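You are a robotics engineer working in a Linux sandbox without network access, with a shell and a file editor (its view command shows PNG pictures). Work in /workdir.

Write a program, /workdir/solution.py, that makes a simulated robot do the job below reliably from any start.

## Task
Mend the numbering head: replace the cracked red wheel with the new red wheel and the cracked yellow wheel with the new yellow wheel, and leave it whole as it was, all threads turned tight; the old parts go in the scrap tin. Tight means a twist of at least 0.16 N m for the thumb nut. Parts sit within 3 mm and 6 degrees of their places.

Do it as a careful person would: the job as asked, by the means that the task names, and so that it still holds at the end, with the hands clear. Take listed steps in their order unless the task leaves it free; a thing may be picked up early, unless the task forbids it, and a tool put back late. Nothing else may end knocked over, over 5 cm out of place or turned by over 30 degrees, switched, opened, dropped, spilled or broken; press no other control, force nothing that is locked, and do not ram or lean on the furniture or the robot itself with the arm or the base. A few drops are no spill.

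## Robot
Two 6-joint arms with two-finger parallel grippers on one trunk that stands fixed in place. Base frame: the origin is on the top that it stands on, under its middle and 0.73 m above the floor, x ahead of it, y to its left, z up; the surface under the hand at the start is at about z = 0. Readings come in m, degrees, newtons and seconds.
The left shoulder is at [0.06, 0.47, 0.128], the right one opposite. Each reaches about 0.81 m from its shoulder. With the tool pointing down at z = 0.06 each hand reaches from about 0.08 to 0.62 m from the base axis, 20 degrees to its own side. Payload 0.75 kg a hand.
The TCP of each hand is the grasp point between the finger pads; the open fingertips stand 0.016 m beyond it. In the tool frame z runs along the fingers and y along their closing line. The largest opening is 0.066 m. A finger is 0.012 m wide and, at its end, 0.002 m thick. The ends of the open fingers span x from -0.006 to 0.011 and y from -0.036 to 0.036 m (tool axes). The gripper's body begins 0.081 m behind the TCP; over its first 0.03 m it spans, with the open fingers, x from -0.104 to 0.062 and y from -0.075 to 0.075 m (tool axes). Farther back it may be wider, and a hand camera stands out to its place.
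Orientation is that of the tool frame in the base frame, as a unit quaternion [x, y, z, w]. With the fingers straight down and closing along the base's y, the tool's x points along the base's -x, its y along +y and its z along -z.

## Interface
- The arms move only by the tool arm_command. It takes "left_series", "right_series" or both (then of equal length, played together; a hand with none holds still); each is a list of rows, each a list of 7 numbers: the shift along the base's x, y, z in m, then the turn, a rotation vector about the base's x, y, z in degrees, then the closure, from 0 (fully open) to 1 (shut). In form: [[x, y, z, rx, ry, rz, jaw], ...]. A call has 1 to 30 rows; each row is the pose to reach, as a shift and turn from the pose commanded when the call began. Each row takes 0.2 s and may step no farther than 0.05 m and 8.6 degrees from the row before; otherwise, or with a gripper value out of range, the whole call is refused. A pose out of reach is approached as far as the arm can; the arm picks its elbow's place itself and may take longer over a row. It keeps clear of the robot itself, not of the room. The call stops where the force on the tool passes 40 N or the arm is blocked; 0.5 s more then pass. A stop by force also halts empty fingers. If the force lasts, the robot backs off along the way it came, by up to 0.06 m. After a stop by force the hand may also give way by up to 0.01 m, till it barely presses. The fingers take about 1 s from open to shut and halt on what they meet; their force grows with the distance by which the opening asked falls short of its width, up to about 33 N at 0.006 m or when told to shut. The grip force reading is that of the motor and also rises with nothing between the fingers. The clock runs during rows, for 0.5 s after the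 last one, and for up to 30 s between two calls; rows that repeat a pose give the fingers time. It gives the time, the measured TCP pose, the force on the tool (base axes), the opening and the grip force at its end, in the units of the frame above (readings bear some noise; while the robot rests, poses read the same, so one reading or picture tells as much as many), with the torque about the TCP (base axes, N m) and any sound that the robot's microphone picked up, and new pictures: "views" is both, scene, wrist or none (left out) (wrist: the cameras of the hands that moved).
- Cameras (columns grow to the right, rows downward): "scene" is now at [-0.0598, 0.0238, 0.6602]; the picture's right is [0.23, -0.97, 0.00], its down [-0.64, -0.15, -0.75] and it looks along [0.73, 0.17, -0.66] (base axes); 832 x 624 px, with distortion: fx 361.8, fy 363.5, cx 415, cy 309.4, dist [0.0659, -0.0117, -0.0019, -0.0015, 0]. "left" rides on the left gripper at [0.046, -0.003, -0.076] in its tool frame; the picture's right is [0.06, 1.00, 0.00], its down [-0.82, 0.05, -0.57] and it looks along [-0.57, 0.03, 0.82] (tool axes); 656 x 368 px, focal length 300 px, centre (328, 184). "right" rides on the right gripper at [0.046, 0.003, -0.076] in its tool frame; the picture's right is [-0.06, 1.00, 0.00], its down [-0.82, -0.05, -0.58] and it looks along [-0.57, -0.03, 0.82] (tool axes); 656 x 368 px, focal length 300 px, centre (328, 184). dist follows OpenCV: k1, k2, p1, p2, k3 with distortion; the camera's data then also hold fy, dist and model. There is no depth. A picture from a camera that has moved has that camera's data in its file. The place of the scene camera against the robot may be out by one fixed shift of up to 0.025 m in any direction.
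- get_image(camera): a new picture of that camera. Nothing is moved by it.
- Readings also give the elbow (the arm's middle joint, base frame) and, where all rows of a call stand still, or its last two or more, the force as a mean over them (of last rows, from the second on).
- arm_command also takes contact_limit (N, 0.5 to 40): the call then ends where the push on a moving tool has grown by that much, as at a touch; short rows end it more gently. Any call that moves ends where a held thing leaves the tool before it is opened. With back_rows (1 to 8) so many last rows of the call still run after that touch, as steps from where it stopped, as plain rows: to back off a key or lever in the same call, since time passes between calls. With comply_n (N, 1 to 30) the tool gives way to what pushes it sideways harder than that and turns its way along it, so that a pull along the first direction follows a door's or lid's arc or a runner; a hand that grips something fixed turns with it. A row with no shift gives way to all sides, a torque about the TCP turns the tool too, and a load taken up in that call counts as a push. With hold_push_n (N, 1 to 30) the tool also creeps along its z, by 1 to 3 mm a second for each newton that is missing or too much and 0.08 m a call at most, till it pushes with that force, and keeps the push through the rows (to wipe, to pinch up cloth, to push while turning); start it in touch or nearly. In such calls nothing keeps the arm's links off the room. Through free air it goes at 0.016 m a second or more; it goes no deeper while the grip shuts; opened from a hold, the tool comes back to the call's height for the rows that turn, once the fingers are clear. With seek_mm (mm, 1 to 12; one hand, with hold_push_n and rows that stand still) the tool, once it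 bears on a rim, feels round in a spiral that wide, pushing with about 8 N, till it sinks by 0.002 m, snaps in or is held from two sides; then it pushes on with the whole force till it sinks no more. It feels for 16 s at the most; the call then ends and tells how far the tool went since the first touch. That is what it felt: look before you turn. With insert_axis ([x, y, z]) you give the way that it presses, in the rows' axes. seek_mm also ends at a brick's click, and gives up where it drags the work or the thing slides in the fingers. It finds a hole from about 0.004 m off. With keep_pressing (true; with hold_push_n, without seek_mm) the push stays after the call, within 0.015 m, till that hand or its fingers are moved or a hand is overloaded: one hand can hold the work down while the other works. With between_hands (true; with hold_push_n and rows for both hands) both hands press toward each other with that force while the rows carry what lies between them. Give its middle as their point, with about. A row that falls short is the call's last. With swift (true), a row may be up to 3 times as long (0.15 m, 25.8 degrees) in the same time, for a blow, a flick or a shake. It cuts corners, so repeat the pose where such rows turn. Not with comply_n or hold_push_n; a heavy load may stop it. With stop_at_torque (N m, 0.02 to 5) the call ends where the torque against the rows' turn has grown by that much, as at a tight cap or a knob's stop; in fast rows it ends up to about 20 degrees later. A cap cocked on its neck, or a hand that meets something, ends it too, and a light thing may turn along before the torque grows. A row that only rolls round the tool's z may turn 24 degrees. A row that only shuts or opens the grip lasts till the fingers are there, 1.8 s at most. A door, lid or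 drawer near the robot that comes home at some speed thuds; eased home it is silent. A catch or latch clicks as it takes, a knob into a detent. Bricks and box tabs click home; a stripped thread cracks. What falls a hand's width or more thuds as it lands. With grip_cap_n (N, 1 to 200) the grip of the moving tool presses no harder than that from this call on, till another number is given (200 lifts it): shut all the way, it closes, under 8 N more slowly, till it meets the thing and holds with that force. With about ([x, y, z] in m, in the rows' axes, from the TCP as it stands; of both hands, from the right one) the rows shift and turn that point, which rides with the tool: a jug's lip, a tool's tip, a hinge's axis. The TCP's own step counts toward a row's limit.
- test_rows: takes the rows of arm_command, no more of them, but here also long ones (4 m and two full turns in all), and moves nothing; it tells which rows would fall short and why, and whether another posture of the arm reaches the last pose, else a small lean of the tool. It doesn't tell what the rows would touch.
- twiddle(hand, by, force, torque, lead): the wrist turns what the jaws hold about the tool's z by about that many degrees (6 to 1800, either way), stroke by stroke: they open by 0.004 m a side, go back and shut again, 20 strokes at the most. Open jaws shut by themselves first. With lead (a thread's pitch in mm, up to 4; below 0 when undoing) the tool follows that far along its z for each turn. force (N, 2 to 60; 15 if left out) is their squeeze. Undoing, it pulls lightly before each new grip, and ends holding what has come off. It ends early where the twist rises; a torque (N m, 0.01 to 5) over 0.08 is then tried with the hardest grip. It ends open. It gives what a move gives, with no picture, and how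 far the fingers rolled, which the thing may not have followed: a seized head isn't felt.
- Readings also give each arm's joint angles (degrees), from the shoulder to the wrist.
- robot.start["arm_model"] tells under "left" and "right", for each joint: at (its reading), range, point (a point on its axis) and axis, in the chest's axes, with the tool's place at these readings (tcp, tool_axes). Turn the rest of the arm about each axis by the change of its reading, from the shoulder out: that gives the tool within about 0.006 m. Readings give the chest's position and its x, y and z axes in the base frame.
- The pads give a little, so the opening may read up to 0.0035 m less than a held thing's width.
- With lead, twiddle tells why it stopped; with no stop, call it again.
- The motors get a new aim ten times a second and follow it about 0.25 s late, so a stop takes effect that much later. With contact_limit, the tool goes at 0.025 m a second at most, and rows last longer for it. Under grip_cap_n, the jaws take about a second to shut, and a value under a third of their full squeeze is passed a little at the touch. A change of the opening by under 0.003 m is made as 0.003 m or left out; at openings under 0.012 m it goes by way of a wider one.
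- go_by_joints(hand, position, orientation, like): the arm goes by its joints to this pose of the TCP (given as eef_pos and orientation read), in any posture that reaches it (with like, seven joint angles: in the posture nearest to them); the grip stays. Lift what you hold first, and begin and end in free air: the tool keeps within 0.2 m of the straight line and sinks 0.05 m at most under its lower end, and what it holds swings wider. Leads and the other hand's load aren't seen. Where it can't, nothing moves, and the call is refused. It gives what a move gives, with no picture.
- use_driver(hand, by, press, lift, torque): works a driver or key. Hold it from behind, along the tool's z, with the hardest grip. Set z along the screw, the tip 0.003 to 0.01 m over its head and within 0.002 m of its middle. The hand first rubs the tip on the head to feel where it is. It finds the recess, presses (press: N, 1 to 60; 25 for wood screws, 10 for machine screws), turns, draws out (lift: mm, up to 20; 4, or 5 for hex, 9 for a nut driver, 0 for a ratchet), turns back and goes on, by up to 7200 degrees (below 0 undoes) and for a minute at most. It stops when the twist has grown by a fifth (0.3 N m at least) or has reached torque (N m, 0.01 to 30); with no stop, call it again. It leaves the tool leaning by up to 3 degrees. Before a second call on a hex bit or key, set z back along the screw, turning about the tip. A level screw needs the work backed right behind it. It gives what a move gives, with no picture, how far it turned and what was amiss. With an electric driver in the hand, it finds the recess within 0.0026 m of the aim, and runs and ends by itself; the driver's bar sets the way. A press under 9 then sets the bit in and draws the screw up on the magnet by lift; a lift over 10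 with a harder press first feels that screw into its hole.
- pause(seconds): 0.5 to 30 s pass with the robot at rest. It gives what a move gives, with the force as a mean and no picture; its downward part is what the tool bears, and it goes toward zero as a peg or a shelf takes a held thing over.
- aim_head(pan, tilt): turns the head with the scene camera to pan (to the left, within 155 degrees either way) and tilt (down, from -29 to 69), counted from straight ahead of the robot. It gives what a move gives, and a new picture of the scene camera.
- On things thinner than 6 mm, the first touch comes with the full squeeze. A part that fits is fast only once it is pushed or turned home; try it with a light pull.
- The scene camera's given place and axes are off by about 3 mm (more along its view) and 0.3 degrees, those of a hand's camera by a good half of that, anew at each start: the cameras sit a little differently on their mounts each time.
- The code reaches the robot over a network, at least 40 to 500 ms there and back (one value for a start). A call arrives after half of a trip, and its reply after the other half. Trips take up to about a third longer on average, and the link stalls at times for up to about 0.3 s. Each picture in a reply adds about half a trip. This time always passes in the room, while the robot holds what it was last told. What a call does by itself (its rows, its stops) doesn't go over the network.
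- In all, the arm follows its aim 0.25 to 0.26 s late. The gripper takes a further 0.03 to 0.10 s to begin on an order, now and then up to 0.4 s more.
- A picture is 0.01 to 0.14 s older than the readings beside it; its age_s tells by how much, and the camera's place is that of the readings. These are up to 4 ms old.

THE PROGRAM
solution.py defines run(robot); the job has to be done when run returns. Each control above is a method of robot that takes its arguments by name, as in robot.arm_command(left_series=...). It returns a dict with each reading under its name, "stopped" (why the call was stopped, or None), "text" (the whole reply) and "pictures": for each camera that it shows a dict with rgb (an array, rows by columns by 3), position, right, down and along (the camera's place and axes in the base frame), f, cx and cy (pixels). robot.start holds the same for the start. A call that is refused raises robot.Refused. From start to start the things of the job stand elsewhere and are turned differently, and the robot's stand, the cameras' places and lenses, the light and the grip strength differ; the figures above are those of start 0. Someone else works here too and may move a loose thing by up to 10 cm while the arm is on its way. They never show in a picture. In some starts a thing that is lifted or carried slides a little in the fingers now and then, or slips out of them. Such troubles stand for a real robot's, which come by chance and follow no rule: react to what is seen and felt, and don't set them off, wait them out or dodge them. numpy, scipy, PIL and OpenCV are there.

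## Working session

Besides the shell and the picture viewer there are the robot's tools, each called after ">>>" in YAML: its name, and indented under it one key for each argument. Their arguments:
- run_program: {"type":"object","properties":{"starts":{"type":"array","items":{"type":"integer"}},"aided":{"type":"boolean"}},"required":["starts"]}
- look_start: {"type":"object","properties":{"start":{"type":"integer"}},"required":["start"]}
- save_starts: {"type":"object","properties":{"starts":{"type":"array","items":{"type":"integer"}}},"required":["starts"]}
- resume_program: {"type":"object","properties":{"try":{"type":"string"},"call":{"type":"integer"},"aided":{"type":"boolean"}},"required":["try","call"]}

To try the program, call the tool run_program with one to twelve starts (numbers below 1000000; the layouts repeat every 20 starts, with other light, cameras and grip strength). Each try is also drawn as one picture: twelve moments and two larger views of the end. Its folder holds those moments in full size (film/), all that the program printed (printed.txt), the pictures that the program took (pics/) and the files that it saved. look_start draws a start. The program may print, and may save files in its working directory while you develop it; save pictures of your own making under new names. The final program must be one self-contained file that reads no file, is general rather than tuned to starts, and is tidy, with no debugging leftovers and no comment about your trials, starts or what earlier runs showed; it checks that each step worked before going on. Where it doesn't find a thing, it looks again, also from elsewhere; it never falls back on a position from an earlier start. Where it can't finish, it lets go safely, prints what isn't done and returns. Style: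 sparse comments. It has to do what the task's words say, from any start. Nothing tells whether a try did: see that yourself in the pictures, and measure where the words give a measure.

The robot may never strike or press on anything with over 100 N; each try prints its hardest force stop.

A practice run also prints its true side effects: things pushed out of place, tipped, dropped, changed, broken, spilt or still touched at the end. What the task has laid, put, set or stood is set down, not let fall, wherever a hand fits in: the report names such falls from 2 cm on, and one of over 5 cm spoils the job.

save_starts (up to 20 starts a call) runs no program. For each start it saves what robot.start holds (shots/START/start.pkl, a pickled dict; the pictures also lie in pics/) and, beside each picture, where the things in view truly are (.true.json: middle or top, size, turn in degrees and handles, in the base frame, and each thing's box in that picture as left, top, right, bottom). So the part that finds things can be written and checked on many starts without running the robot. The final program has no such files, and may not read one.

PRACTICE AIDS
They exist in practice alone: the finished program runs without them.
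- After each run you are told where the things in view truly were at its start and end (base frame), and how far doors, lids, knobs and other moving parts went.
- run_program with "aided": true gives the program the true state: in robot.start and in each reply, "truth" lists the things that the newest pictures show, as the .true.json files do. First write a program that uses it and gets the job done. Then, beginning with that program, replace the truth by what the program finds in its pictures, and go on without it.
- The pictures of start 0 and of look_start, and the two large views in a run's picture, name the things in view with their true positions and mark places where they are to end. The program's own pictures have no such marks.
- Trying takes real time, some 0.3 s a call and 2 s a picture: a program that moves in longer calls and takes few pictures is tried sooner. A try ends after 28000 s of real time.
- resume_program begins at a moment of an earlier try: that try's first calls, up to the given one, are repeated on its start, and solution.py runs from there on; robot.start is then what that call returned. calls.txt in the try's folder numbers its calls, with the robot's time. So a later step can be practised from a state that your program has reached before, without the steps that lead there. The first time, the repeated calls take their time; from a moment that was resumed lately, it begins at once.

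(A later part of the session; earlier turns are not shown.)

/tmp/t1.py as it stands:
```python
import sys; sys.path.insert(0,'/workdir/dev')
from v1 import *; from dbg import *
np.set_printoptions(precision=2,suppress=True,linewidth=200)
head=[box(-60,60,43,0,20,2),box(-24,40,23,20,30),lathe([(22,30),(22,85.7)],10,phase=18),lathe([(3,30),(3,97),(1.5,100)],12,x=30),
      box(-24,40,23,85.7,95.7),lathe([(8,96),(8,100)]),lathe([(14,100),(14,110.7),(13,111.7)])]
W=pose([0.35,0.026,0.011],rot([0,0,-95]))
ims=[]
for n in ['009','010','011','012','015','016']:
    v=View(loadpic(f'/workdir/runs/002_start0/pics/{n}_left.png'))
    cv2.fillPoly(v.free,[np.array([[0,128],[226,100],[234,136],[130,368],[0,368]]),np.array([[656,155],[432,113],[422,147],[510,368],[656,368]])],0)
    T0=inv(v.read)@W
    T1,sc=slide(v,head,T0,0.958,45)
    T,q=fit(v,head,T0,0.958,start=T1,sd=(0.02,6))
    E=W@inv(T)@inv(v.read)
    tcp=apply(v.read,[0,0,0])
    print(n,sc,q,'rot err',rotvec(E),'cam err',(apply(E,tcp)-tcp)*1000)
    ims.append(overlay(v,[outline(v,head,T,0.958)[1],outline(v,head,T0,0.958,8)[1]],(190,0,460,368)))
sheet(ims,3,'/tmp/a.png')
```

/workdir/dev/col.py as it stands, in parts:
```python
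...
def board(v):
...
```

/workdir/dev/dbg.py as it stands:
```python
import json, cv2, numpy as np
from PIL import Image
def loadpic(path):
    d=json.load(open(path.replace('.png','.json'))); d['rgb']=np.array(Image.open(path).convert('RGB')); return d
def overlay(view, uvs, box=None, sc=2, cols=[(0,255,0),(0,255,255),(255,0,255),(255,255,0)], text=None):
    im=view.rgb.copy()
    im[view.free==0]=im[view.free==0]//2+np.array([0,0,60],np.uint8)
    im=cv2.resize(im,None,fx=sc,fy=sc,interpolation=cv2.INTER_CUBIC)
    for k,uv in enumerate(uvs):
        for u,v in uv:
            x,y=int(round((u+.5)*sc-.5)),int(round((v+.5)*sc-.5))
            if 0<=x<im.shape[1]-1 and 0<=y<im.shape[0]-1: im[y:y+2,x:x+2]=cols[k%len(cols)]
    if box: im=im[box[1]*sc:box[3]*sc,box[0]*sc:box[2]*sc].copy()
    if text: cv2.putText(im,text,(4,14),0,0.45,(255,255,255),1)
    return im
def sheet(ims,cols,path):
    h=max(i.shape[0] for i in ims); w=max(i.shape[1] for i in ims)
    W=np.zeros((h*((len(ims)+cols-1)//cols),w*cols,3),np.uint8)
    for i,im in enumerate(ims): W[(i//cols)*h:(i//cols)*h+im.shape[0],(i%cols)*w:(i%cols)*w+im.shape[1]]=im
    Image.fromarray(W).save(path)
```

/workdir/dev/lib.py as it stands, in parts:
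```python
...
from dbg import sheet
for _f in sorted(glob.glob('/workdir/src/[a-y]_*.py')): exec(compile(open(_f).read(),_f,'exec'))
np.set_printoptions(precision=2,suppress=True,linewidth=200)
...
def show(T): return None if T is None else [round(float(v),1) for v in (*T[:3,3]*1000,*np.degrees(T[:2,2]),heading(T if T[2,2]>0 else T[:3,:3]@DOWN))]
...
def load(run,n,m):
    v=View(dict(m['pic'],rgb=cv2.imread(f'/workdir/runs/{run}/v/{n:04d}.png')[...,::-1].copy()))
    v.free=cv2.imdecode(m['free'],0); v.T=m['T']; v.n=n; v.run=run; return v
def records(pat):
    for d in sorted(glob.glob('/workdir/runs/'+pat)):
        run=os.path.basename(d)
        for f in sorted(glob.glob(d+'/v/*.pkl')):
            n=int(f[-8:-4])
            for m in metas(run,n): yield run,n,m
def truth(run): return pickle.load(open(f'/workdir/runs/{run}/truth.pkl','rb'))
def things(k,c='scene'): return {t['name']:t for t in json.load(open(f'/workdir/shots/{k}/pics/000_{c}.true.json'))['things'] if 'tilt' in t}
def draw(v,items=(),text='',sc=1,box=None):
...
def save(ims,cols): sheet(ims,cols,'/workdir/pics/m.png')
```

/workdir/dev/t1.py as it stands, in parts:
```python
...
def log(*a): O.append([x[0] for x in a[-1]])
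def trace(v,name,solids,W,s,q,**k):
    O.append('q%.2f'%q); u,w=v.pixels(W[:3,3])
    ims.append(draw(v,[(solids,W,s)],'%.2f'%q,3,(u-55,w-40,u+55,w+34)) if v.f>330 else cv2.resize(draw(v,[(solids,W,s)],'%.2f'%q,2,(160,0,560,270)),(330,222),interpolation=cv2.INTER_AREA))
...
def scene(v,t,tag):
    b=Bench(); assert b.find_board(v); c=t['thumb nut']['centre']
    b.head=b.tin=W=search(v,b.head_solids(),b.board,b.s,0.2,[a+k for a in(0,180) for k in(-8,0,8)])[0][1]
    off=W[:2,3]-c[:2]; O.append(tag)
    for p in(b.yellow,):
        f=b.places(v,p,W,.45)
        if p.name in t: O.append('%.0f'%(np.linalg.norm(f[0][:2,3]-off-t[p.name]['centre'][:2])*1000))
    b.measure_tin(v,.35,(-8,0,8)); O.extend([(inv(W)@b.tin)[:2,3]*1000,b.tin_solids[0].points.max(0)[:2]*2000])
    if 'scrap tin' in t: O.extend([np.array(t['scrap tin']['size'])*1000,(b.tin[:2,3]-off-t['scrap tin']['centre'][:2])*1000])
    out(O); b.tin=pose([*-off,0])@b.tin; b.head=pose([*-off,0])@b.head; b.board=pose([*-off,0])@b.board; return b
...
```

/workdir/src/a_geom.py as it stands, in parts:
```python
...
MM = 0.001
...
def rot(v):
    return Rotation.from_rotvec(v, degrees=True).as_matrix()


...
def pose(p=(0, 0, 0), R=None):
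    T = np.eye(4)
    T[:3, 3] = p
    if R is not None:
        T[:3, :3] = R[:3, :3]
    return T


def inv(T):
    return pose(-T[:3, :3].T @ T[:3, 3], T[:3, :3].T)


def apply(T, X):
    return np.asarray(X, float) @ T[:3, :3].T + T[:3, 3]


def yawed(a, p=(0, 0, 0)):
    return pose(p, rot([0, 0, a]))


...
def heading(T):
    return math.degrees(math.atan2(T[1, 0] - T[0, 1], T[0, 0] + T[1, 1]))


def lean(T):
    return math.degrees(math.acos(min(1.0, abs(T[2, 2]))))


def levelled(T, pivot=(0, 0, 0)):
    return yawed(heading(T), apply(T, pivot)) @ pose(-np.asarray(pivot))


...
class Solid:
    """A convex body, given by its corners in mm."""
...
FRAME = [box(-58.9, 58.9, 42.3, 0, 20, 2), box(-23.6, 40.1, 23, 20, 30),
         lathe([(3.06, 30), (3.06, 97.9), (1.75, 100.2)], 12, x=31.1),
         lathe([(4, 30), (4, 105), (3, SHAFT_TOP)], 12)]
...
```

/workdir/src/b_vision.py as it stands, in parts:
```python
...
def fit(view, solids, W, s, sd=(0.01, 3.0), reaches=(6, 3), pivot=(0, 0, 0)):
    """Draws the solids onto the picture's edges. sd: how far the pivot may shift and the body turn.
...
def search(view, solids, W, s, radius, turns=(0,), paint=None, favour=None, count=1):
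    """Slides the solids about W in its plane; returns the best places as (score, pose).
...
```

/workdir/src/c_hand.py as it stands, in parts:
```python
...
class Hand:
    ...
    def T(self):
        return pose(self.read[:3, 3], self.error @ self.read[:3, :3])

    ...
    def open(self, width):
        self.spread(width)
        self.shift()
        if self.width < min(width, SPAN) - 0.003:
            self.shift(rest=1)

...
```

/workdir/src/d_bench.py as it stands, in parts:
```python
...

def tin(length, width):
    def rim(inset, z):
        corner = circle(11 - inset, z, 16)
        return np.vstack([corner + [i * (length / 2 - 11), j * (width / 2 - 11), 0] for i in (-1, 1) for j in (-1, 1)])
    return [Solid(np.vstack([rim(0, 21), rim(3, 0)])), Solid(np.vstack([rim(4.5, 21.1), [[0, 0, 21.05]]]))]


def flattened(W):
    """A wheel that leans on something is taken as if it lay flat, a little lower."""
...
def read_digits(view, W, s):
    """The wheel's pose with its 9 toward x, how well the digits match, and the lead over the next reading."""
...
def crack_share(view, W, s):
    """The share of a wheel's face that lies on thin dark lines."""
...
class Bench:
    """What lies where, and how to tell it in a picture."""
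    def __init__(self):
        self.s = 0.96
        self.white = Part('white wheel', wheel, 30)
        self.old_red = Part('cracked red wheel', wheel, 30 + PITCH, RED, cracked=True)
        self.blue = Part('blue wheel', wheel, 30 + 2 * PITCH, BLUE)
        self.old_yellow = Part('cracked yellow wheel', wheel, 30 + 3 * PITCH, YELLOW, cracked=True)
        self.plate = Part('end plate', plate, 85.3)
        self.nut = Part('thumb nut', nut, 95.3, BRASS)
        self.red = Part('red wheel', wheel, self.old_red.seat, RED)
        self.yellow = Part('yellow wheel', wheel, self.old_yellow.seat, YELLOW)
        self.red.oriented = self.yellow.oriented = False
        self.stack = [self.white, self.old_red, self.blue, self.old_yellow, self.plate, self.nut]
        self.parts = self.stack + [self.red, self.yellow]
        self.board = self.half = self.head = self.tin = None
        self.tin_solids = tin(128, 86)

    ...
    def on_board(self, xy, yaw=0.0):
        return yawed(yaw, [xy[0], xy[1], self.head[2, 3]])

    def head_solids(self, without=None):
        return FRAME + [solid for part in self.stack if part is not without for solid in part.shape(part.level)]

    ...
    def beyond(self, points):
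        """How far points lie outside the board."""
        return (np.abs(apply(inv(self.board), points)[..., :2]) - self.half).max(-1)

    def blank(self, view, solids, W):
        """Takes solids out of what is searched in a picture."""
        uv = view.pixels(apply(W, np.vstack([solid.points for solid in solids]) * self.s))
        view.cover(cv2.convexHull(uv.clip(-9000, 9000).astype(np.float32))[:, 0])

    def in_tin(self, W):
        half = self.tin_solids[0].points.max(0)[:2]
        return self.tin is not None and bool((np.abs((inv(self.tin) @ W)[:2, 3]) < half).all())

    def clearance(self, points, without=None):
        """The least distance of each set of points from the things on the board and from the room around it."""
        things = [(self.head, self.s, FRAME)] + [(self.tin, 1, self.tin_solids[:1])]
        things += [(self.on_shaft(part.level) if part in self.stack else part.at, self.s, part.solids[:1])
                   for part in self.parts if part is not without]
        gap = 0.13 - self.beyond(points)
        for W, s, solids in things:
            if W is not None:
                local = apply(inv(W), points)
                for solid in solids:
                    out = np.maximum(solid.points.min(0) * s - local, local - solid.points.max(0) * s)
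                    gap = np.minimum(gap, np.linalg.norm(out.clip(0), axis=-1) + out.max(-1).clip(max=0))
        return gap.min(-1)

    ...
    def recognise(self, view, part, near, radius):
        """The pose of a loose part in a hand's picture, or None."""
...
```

View /workdir/pics/m.png

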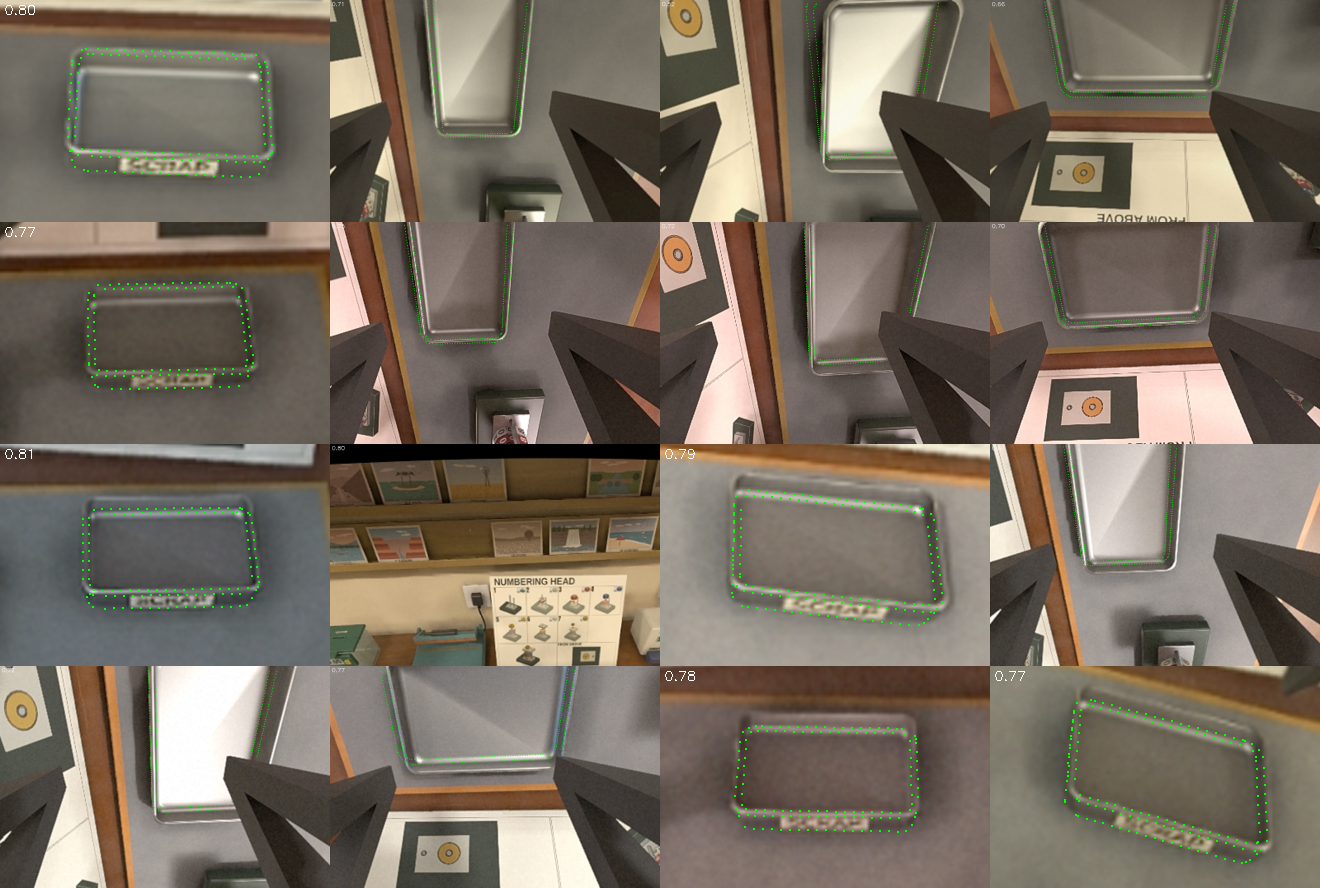

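```bash
cd /workdir; cat > dev/ed.py <<'E'
def sub(f,a,b):
    f='/workdir/src/'+{'a':'a_geom','b':'b_vision','c':'c_hand','d':'d_bench','e':'e_job','z':'z_log'}[f]+'.py'
    s=open(f).read(); assert s.count(a)==1,(f,a,s.count(a)); open(f,'w').write(s.replace(a,b))
def redef(f,name,new):
    import re
    f='/workdir/src/'+{'a':'a_geom','b':'b_vision','c':'c_hand','d':'d_bench','e':'e_job','z':'z_log'}[f]+'.py'
    L=open(f).read().split('\n'); i=[k for k,l in enumerate(L) if re.match(r'\s*(def|class) '+name+r'\b',l)]; assert len(i)==1,(name,i); i=i[0]
    ind=len(L[i])-len(L[i].lstrip()); j=i+1
    while j<len(L) and (not L[j].strip() or len(L[j])-len(L[j].lstrip())>ind): j+=1
    if new:
        while not L[j-1].strip(): j-=1
    open(f,'w').write('\n'.join(L[:i]+(new.strip('\n').split('\n') if new else [])+L[j:]))
E
cat > /tmp/a.py <<'E'
exec(open('/workdir/dev/lib.py').read())
def tin(length,width,h=21,a=3,b=6,c=3,d=2):
    def post(i,j,k): return [[i*(length/2-(inset if k else 9)),j*(width/2-(9 if k else inset)),z] for inset,z in((0,h),(a,h),(b,c),(d,0))]
    return [Solid(post(i,-1,1)+post(i,1,1)) for i in(-1,1)]+[Solid(post(-1,j,0)+post(1,j,0)) for j in(-1,1)]
D=[]
for run,n,m in records('013_*'):
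    t=truth(run)
    if (m['name'][:3]=='tin' or m['name']=='scene') and 'scrap tin' in t:
        t=t['scrap tin']; D.append((load(run,n,m),yawed(t['yaw'],[*t['centre'][:2],t['foot_top_z'][0]]),np.array(t['size'])*1000))
def ev(p,ims=None):
    Q=[]
    for v,W,sz in D:
        S=tin(sz[0]+p[4],sz[1]+p[4],sz[2]-1,*p[:4]); sc,W=search(v,S,W,1,.03,(-3,0,3))[0]; W,q=fit(v,S,W,1,((.01,.01,.004),(2,2,4))); Q.append((sc,q))
        if ims is not None and v.f<330: ims.append(draw(v,[(S,W,1)],'%.2f %.2f'%(sc,q),1.5,(180,0,560,230)))
    return np.mean(Q,0)
p=[3,6,3,2,0]
for it in range(2):
    for k,vals in enumerate([(1,2,3,4),(5,6,7,8.5),(2,3.5,5),(1,2,3.5),(-3,-1.5,0,1.5)]):
        r=[ev(p[:k]+[x]+p[k+1:]) for x in vals]; p[k]=vals[int(np.argmax([x.sum() for x in r]))]
        if it: print(k,vals,np.round(r,2).tolist())
print(p); ims=[]; ev(p,ims); save(ims,3)
E
python3 /tmp/a.py
```

```text
0 (1, 2, 3, 4) [[0.7, 0.74], [0.68, 0.74], [0.65, 0.72], [0.61, 0.67]]
1 (5, 6, 7, 8.5) [[0.7, 0.74], [0.69, 0.73], [0.68, 0.71], [0.66, 0.7]]
2 (2, 3.5, 5) [[0.69, 0.73], [0.7, 0.74], [0.69, 0.74]]
3 (1, 2, 3.5) [[0.7, 0.74], [0.7, 0.74], [0.69, 0.74]]
4 (-3, -1.5, 0, 1.5) [[0.65, 0.72], [0.68, 0.74], [0.7, 0.74], [0.68, 0.73]]
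[1, 5, 3.5, 2, 0]
```

```bash
cd /workdir; python3 - <<'E'
exec(open('dev/ed.py').read())
redef('d','tin','''
def tin(length, width):
    """The four walls of the tin."""
    section = ((0, 21), (1.2, 21), (5, 3.5), (1.5, 0))
    ends = [[[i * (length / 2 - a), j * (width / 2 - 9), z] for a, z in section for j in (-1, 1)] for i in (-1, 1)]
    sides = [[[i * (length / 2 - 9), j * (width / 2 - a), z] for a, z in section for i in (-1, 1)] for j in (-1, 1)]
    return [Solid(points) for points in ends + sides]
''')
sub('d',"self.tin_solids = tin(128, 86)","self.tin_size = np.array([128, 86])")
redef('d','in_tin','''
    def in_tin(self, W):
        return bool((np.abs((inv(self.tin) @ W)[:2, 3]) < self.tin_size * MM / 2 - 0.008).all())
''')
sub('d',"[(self.head, self.s, FRAME)] + [(self.tin, 1, self.tin_solids[:1])]","[(self.head, self.s, FRAME), (self.tin, 1, tin(*self.tin_size))]")
redef('d','measure_tin','''
    def find_tin(self, view, turns):
        """Finds the tin anywhere on the board, and its size."""
        def favour(points):
            return (self.beyond(points) < -0.02) & (np.linalg.norm(points - self.head[:3, 3], axis=-1) > 0.1)

        self.blank(view, self.head_solids(), self.head)
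        middle = self.on_board(self.board[:2, 3], heading(self.board))
        found = search(view, tin(*self.tin_size), middle, 1, 0.35, turns, favour=favour, count=5)
        log('  places tin', [(round(a, 2), show(W)[:2]) for a, W in found])
        fits = [(*fit(view, tin(length, width), start, 1, ((0.01, 0.01, 0.001), (0.5, 0.5, 4)), (3, 2)), score, length, width)
                for score, start in found for length in (120, 128, 136) for width in (80, 86, 92)]
        W, q, score, *size = max(fits, key=lambda entry: entry[1] + entry[2])
        trace(view, 'tin', tin(*size), W, 1, q)
        if q + score < 1.15:
            return False
        self.tin, self.tin_size = levelled(W), np.array(size)
        return True
''')
E
sed -i 's/b.measure_tin(v,.35,(-8,0,8))/b.find_tin(v,(-8,0,8))/; s/b.tin_solids\[0\].points.max(0)\[:2\]\*2000/b.tin_size/; s/if m\[.name.\]\[:3\]==.tin.:/if 0:/; s/for p in(b.yellow,):/for p in():/' dev/t1.py; python3 dev/t1.py | sed 's/, / /g' | paste - - 
cat > dev/t2.py <<'E'
exec(open('/workdir/dev/lib.py').read())
rng=np.random.default_rng(0); G={}
for run,n,m in records('013_*'):
    t=truth(run); b=Bench(); s=t['end plate']['size'][0]/.0637
    for k in(0,20):
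        for c in('scene','left','right'):
            x=things(int(run[9:])+k,c).get('service block')
            if x: s=x['size'][0]/.12
    z0=t['white wheel']['foot_top_z'][0]-.03*s
    b.head=b.board=H=yawed(t['end plate']['yaw'],[*t['thumb nut']['centre'][:2],z0]); b.half=np.array([.335,.13]); v=load(run,n,m)
    if m['name'][:4]=='head':
        o=[]; top=np.array([0,0,.1]); S=b.head_solids()
        for i in range(6):
            W=pose(rng.uniform(-1,1,3)*[.025,.025,.008])@H@pose(R=rot(rng.uniform(-1,1,3)*[4,4,6]))
            sc,W=search(v,S,W,b.s,.06,range(-12,13,4))[0]; W,q=fit(v,S,W,b.s,(.02,6),(12,8,4,2),top); o.append((q,sc,W))
        q,sc,W=max(o,key=lambda x:x[0]); G[m['name']]=(v.T[:3,3],apply(W,top)-v.T[:3,3])
        print(run[4:],m['name'],'%.2f'%sc,np.array([x[0] for x in o]),show(W))
        if m['name']=='head b':
            (a,u),(c,w)=G['head a'],G['head b']; k=(c-a)@(u-w)/((u-w)@(u-w)); print('    s %.3f true %.3f'%(b.s*k,s),(a+k*u-c-k*w)*1000,show(H))
    elif 'wheel' in m['name']:
        b.s=s; p=b.red if m['name'][0]=='r' else b.yellow; t0=time.time()
        W=b.recognise(v,p,b.on_board(t[p.name]['centre']),.12)
        if W is None: print(run[4:],m['name'],None); continue
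        q=fit(v,p.solids,W,s,reaches=(2,))[1]; D,a,c=read_digits(v,W,s)
        print(run[4:],m['name'][0]+m['name'][-4:],'q%.2f'%q,show(D),'lean %.0f/%d'%(lean(W),t[p.name]['tilt']),t[p.name]['yaw'],'dig %.2f %.2f crack %.3f'%(a,c,crack_share(v,W,s)))
E
python3 dev/t2.py | sed 's/, / /g'
```

```text
start12 [0.54 0.38 0.37 0.33 0.33] q0.78 [203 56] [128 86] [129 84 24] [1 -7]	start13 [0.55 0.43 0.41 0.39 0.34] q0.77 [196 53] [128 80] [125 81 21] [0 -2]
start15 [0.5 0.41 0.38 0.36 0.35] q0.80 [198 55] [128 92]	start2 [0.49 0.35 0.35 0.33 0.33] q0.76 [197 53] [120 86]
start3 [0.52 0.38 0.36 0.35 0.35] q0.74 [201 53] [128 86] [133 92 22] [-1 1]	start6 [0.51 0.38 0.34 0.32 0.32] q0.77 [201 55] [128 92]
0 [0.52 0.35 0.35 0.35 0.33] q0.76 [213 55] [128 86] [121 89 22] [0 -6]	3 [0.53 0.43 0.39 0.37 0.34] q0.76 [199 53] [136 86] [133 92 22] [-1 3]
6 [0.48 0.4 0.37 0.35 0.34] q0.73 [202 56] [128 92]	9 [0.51 0.37 0.35 0.3 0.29] q0.75 [199 52] [128 92] [125 90 20] [-0.82 0.12]
12 [0.52 0.37 0.36 0.35 0.34] q0.75 [202 55] [128 86] [129 84 24] [0 -7]	15 [0.5 0.36 0.34 0.34 0.33] q0.78 [197 55] [128 92]
18 [0.58 0.36 0.35 0.34 0.34] q0.78 [204 51] [120 80]	21 [0.48 0.39 0.37 0.36 0.36] q0.71 [199 57] [136 92]
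24 [0.47 0.39 0.33 0.32 0.31] q0.73 [204 52] [128 80] [125 82 21] [-2 -8]	27 [0.48 0.38 0.38 0.32 0.31] q0.78 [194 53] [120 80]
30 [0.54 0.35 0.35 0.34 0.31] q0.72 [213 54] [136 86]	33 [0.46 0.36 0.33 0.33 0.33] q0.71 [196 59] [120 92] [125 81 21] [8 -2]
36 [0.49 0.41 0.35 0.34 0.32] q0.78 [211 54] [136 86]	39 [0.45 0.38 0.36 0.35 0.31] q0.67 [0.0 0.0] [128 86] [137 80 21] [-49 203]
start12 head far 0.37 [0.79 0.78 0.79 0.79 0.77 0.78] [340.3 125.9 20.0 -2.4 -0.7 -93.3]
start12 head a 0.42 [0.77 0.77 0.77 0.76 0.77 0.77] [339.7 125.0 18.3 -2.6 -0.8 -93.6]
start12 head b 0.39 [0.79 0.79 0.79 0.79 0.79 0.51] [343.0 123.7 18.3 -2.4 -0.7 -93.2]
    s 1.000 true 1.000 [-0.25 -0.49 -0.12] [336.0 127.0 9.0 0.0 -0.0 -92.0]
start12 r top q0.84 [370.7 253.4 13.8 -0.8 -1.8 15.7] lean 2/0 -92.0 dig 0.00 0.00 crack 0.000
start12 rside q0.77 [365.0 248.4 14.7 -1.3 0.5 -97.8] lean 1/0 -92.0 dig 0.83 0.29 crack 0.000
start12 y top q0.79 [372.5 463.2 12.0 0.3 24.3 -15.7] lean 25/26 -14.0 dig 0.87 0.30 crack 0.000
start12 yside q0.76 [373.6 457.0 11.8 0.3 23.7 -21.3] lean 24/26 -14.0 dig 0.84 0.33 crack 0.000
start12 ynear q0.76 [369.9 458.9 9.7 0.8 23.9 -15.9] lean 25/26 -14.0 dig 0.90 0.32 crack 0.000
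start13 head far 0.55 [0.8  0.79 0.8  0.8  0.8  0.8 ] [328.8 166.7 0.9 -2.5 -3.1 -85.0]
start13 head a 0.51 [0.79 0.79 0.66 0.77 0.79 0.79] [327.9 164.9 2.1 -2.4 -2.9 -85.1]
start13 head b 0.41 [0.81 0.68 0.63 0.71 0.81 0.67] [325.2 165.2 4.7 -1.9 -2.5 -85.3]
    s 0.936 true 0.942 [-0.14 -0.06 -2.59] [317.0 157.0 7.7 0.0 -0.0 -88.0]
start13 r top q0.84 [397.4 321.1 13.5 -0.1 -2.3 -4.7] lean 2/0 -150.0 dig 0.00 0.00 crack 0.000
start13 rside q0.74 [394.8 317.3 12.3 -0.5 -1.3 -149.7] lean 1/0 -150.0 dig 0.82 0.23 crack 0.000
start13 y top q0.81 [354.1 498.3 12.5 -0.7 23.1 138.2] lean 24/26 141.0 dig 0.75 0.17 crack 0.000
start13 yside q0.78 [357.0 490.4 13.3 -1.8 22.4 146.8] lean 23/26 141.0 dig 0.37 0.02 crack 0.000
start13 ynear q0.83 [356.0 491.1 9.0 -0.9 23.1 138.2] lean 24/26 141.0 dig 0.80 0.16 crack 0.000
start15 head far 0.40 [0.81 0.81 0.8  0.81 0.81 0.81] [329.0 177.9 -4.7 -2.5 -2.5 -92.0]
start15 head a 0.46 [0.82 0.82 0.82 0.82 0.82 0.82] [327.3 177.7 -2.7 -2.5 -2.6 -92.7]
start15 head b 0.56 [0.7  0.83 0.82 0.82 0.82 0.82] [324.5 178.6 -2.8 -1.9 -2.4 -92.6]
    s 0.939 true 0.942 [-0.19 -0.37  0.05] [317.0 171.0 1.7 0.0 -0.0 -89.0]
start15 r top q0.85 [379.8 287.4 5.1 -0.5 -2.5 21.4] lean 3/0 26.0 dig 0.00 0.00 crack 0.000
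start15 rside q0.76 [377.2 274.6 5.1 -0.9 -1.2 20.6] lean 2/0 26.0 dig 0.78 0.20 crack 0.000
start15 y top q0.85 [438.2 436.2 4.8 -0.4 -2.2 9.5] lean 2/0 -167.0 dig 0.00 0.00 crack 0.000
start15 yside q0.83 [445.0 429.5 8.5 -0.2 -2.3 -170.8] lean 2/0 -167.0 dig 0.85 0.29 crack 0.000
start15 ynear q0.83 [437.2 429.4 3.9 -0.1 -1.8 -171.2] lean 2/0 -167.0 dig 0.75 0.28 crack 0.000
start2 head far 0.48 [0.75 0.76 0.75 0.75 0.75 0.76] [314.2 64.9 -2.3 2.9 1.1 -83.8]
start2 head a 0.40 [0.76 0.76 0.75 0.76 0.76 0.76] [316.9 65.5 0.8 2.7 1.0 -83.8]
start2 head b 0.47 [0.74 0.74 0.73 0.66 0.75 0.74] [314.1 67.3 0.5 2.8 1.3 -83.0]
    s 0.924 true 0.925 [-0.25 -0.44  0.59] [325.0 67.0 5.3 0.0 -0.0 -85.0]
start2 r top q0.81 [290.5 211.4 13.3 0.3 -1.5 23.3] lean 2/0 -121.0 dig 0.00 0.00 crack 0.000
start2 rside q0.73 [292.5 219.9 4.2 0.5 0.3 -117.5] lean 1/0 -121.0 dig 0.27 0.09 crack 0.000
start2 y top q0.78 [299.9 387.7 14.4 -2.4 35.4 -165.3] lean 38/35 -169.0 dig 0.78 0.23 crack 0.000
start2 yside q0.66 [295.7 397.8 1.6 -3.1 31.2 -160.0] lean 33/35 -169.0 dig 0.80 0.36 crack 0.002
start2 ynear q0.74 [302.7 394.8 8.3 -3.4 33.2 -165.1] lean 36/35 -169.0 dig 0.89 0.31 crack 0.000
start3 head far 0.48 [0.78 0.78 0.78 0.78 0.78 0.78] [321.3 -17.4 2.8 0.8 0.8 -98.3]
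start3 head a 0.58 [0.77 0.77 0.77 0.77 0.77 0.77] [322.7 -18.3 4.3 0.7 1.1 -99.1]
start3 head b 0.55 [0.78 0.78 0.78 0.78 0.78 0.79] [320.6 -15.5 4.0 1.3 0.4 -98.7]
    s 0.941 true 0.950 [-0.41 -0.48  0.23] [325.0 -16.0 5.5 0.0 -0.0 -97.0]
start3 r top q0.82 [343.2 93.1 10.8 -0.0 -1.5 9.0] lean 2/0 -132.0 dig 0.00 0.00 crack 0.000
start3 rside q0.73 [342.9 92.7 6.6 0.1 1.3 -138.2] lean 1/0 -132.0 dig 0.67 0.17 crack 0.000
start3 y top q0.81 [407.7 278.7 9.8 0.1 -0.4 16.7] lean 0/0 18.0 dig 0.00 0.00 crack 0.000
start3 yside q0.74 [410.6 282.5 4.6 0.6 0.3 15.5] lean 1/0 18.0 dig 0.86 0.27 crack 0.000
start3 ynear q0.78 [409.7 281.2 7.2 0.8 0.9 16.6] lean 1/0 18.0 dig 0.78 0.10 crack 0.000
start6 head far 0.42 [0.82 0.81 0.81 0.72 0.82 0.81] [342.1 177.8 5.0 2.3 4.0 -89.2]
start6 head a 0.48 [0.8  0.69 0.75 0.74 0.8  0.8 ] [343.1 181.3 6.7 2.2 3.6 -89.3]
start6 head b 0.46 [0.81 0.8  0.65 0.8  0.8  0.66] [342.0 181.4 8.4 2.6 4.0 -89.6]
    s 0.953 true 0.950 [-0.26 -0.58 -1.67] [354.0 194.0 6.5 0.0 -0.0 -91.0]
start6 r top q0.84 [359.1 312.3 11.5 -0.1 0.9 12.0] lean 1/0 49.0 dig 0.00 0.00 crack 0.000
start6 rside q0.74 [358.4 324.1 6.6 1.6 2.1 53.4] lean 3/0 49.0 dig 0.82 0.20 crack 0.000
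start6 y top q0.85 [359.0 425.0 10.4 -0.1 1.0 31.1] lean 1/0 65.0 dig 0.00 0.00 crack 0.000
start6 yside q0.82 [350.4 433.4 1.0 0.2 2.4 66.9] lean 2/0 65.0 dig 0.82 0.26 crack 0.000
start6 ynear q0.81 [357.6 436.1 8.4 -0.3 2.9 68.5] lean 3/0 65.0 dig 0.81 0.20 crack 0.000
```

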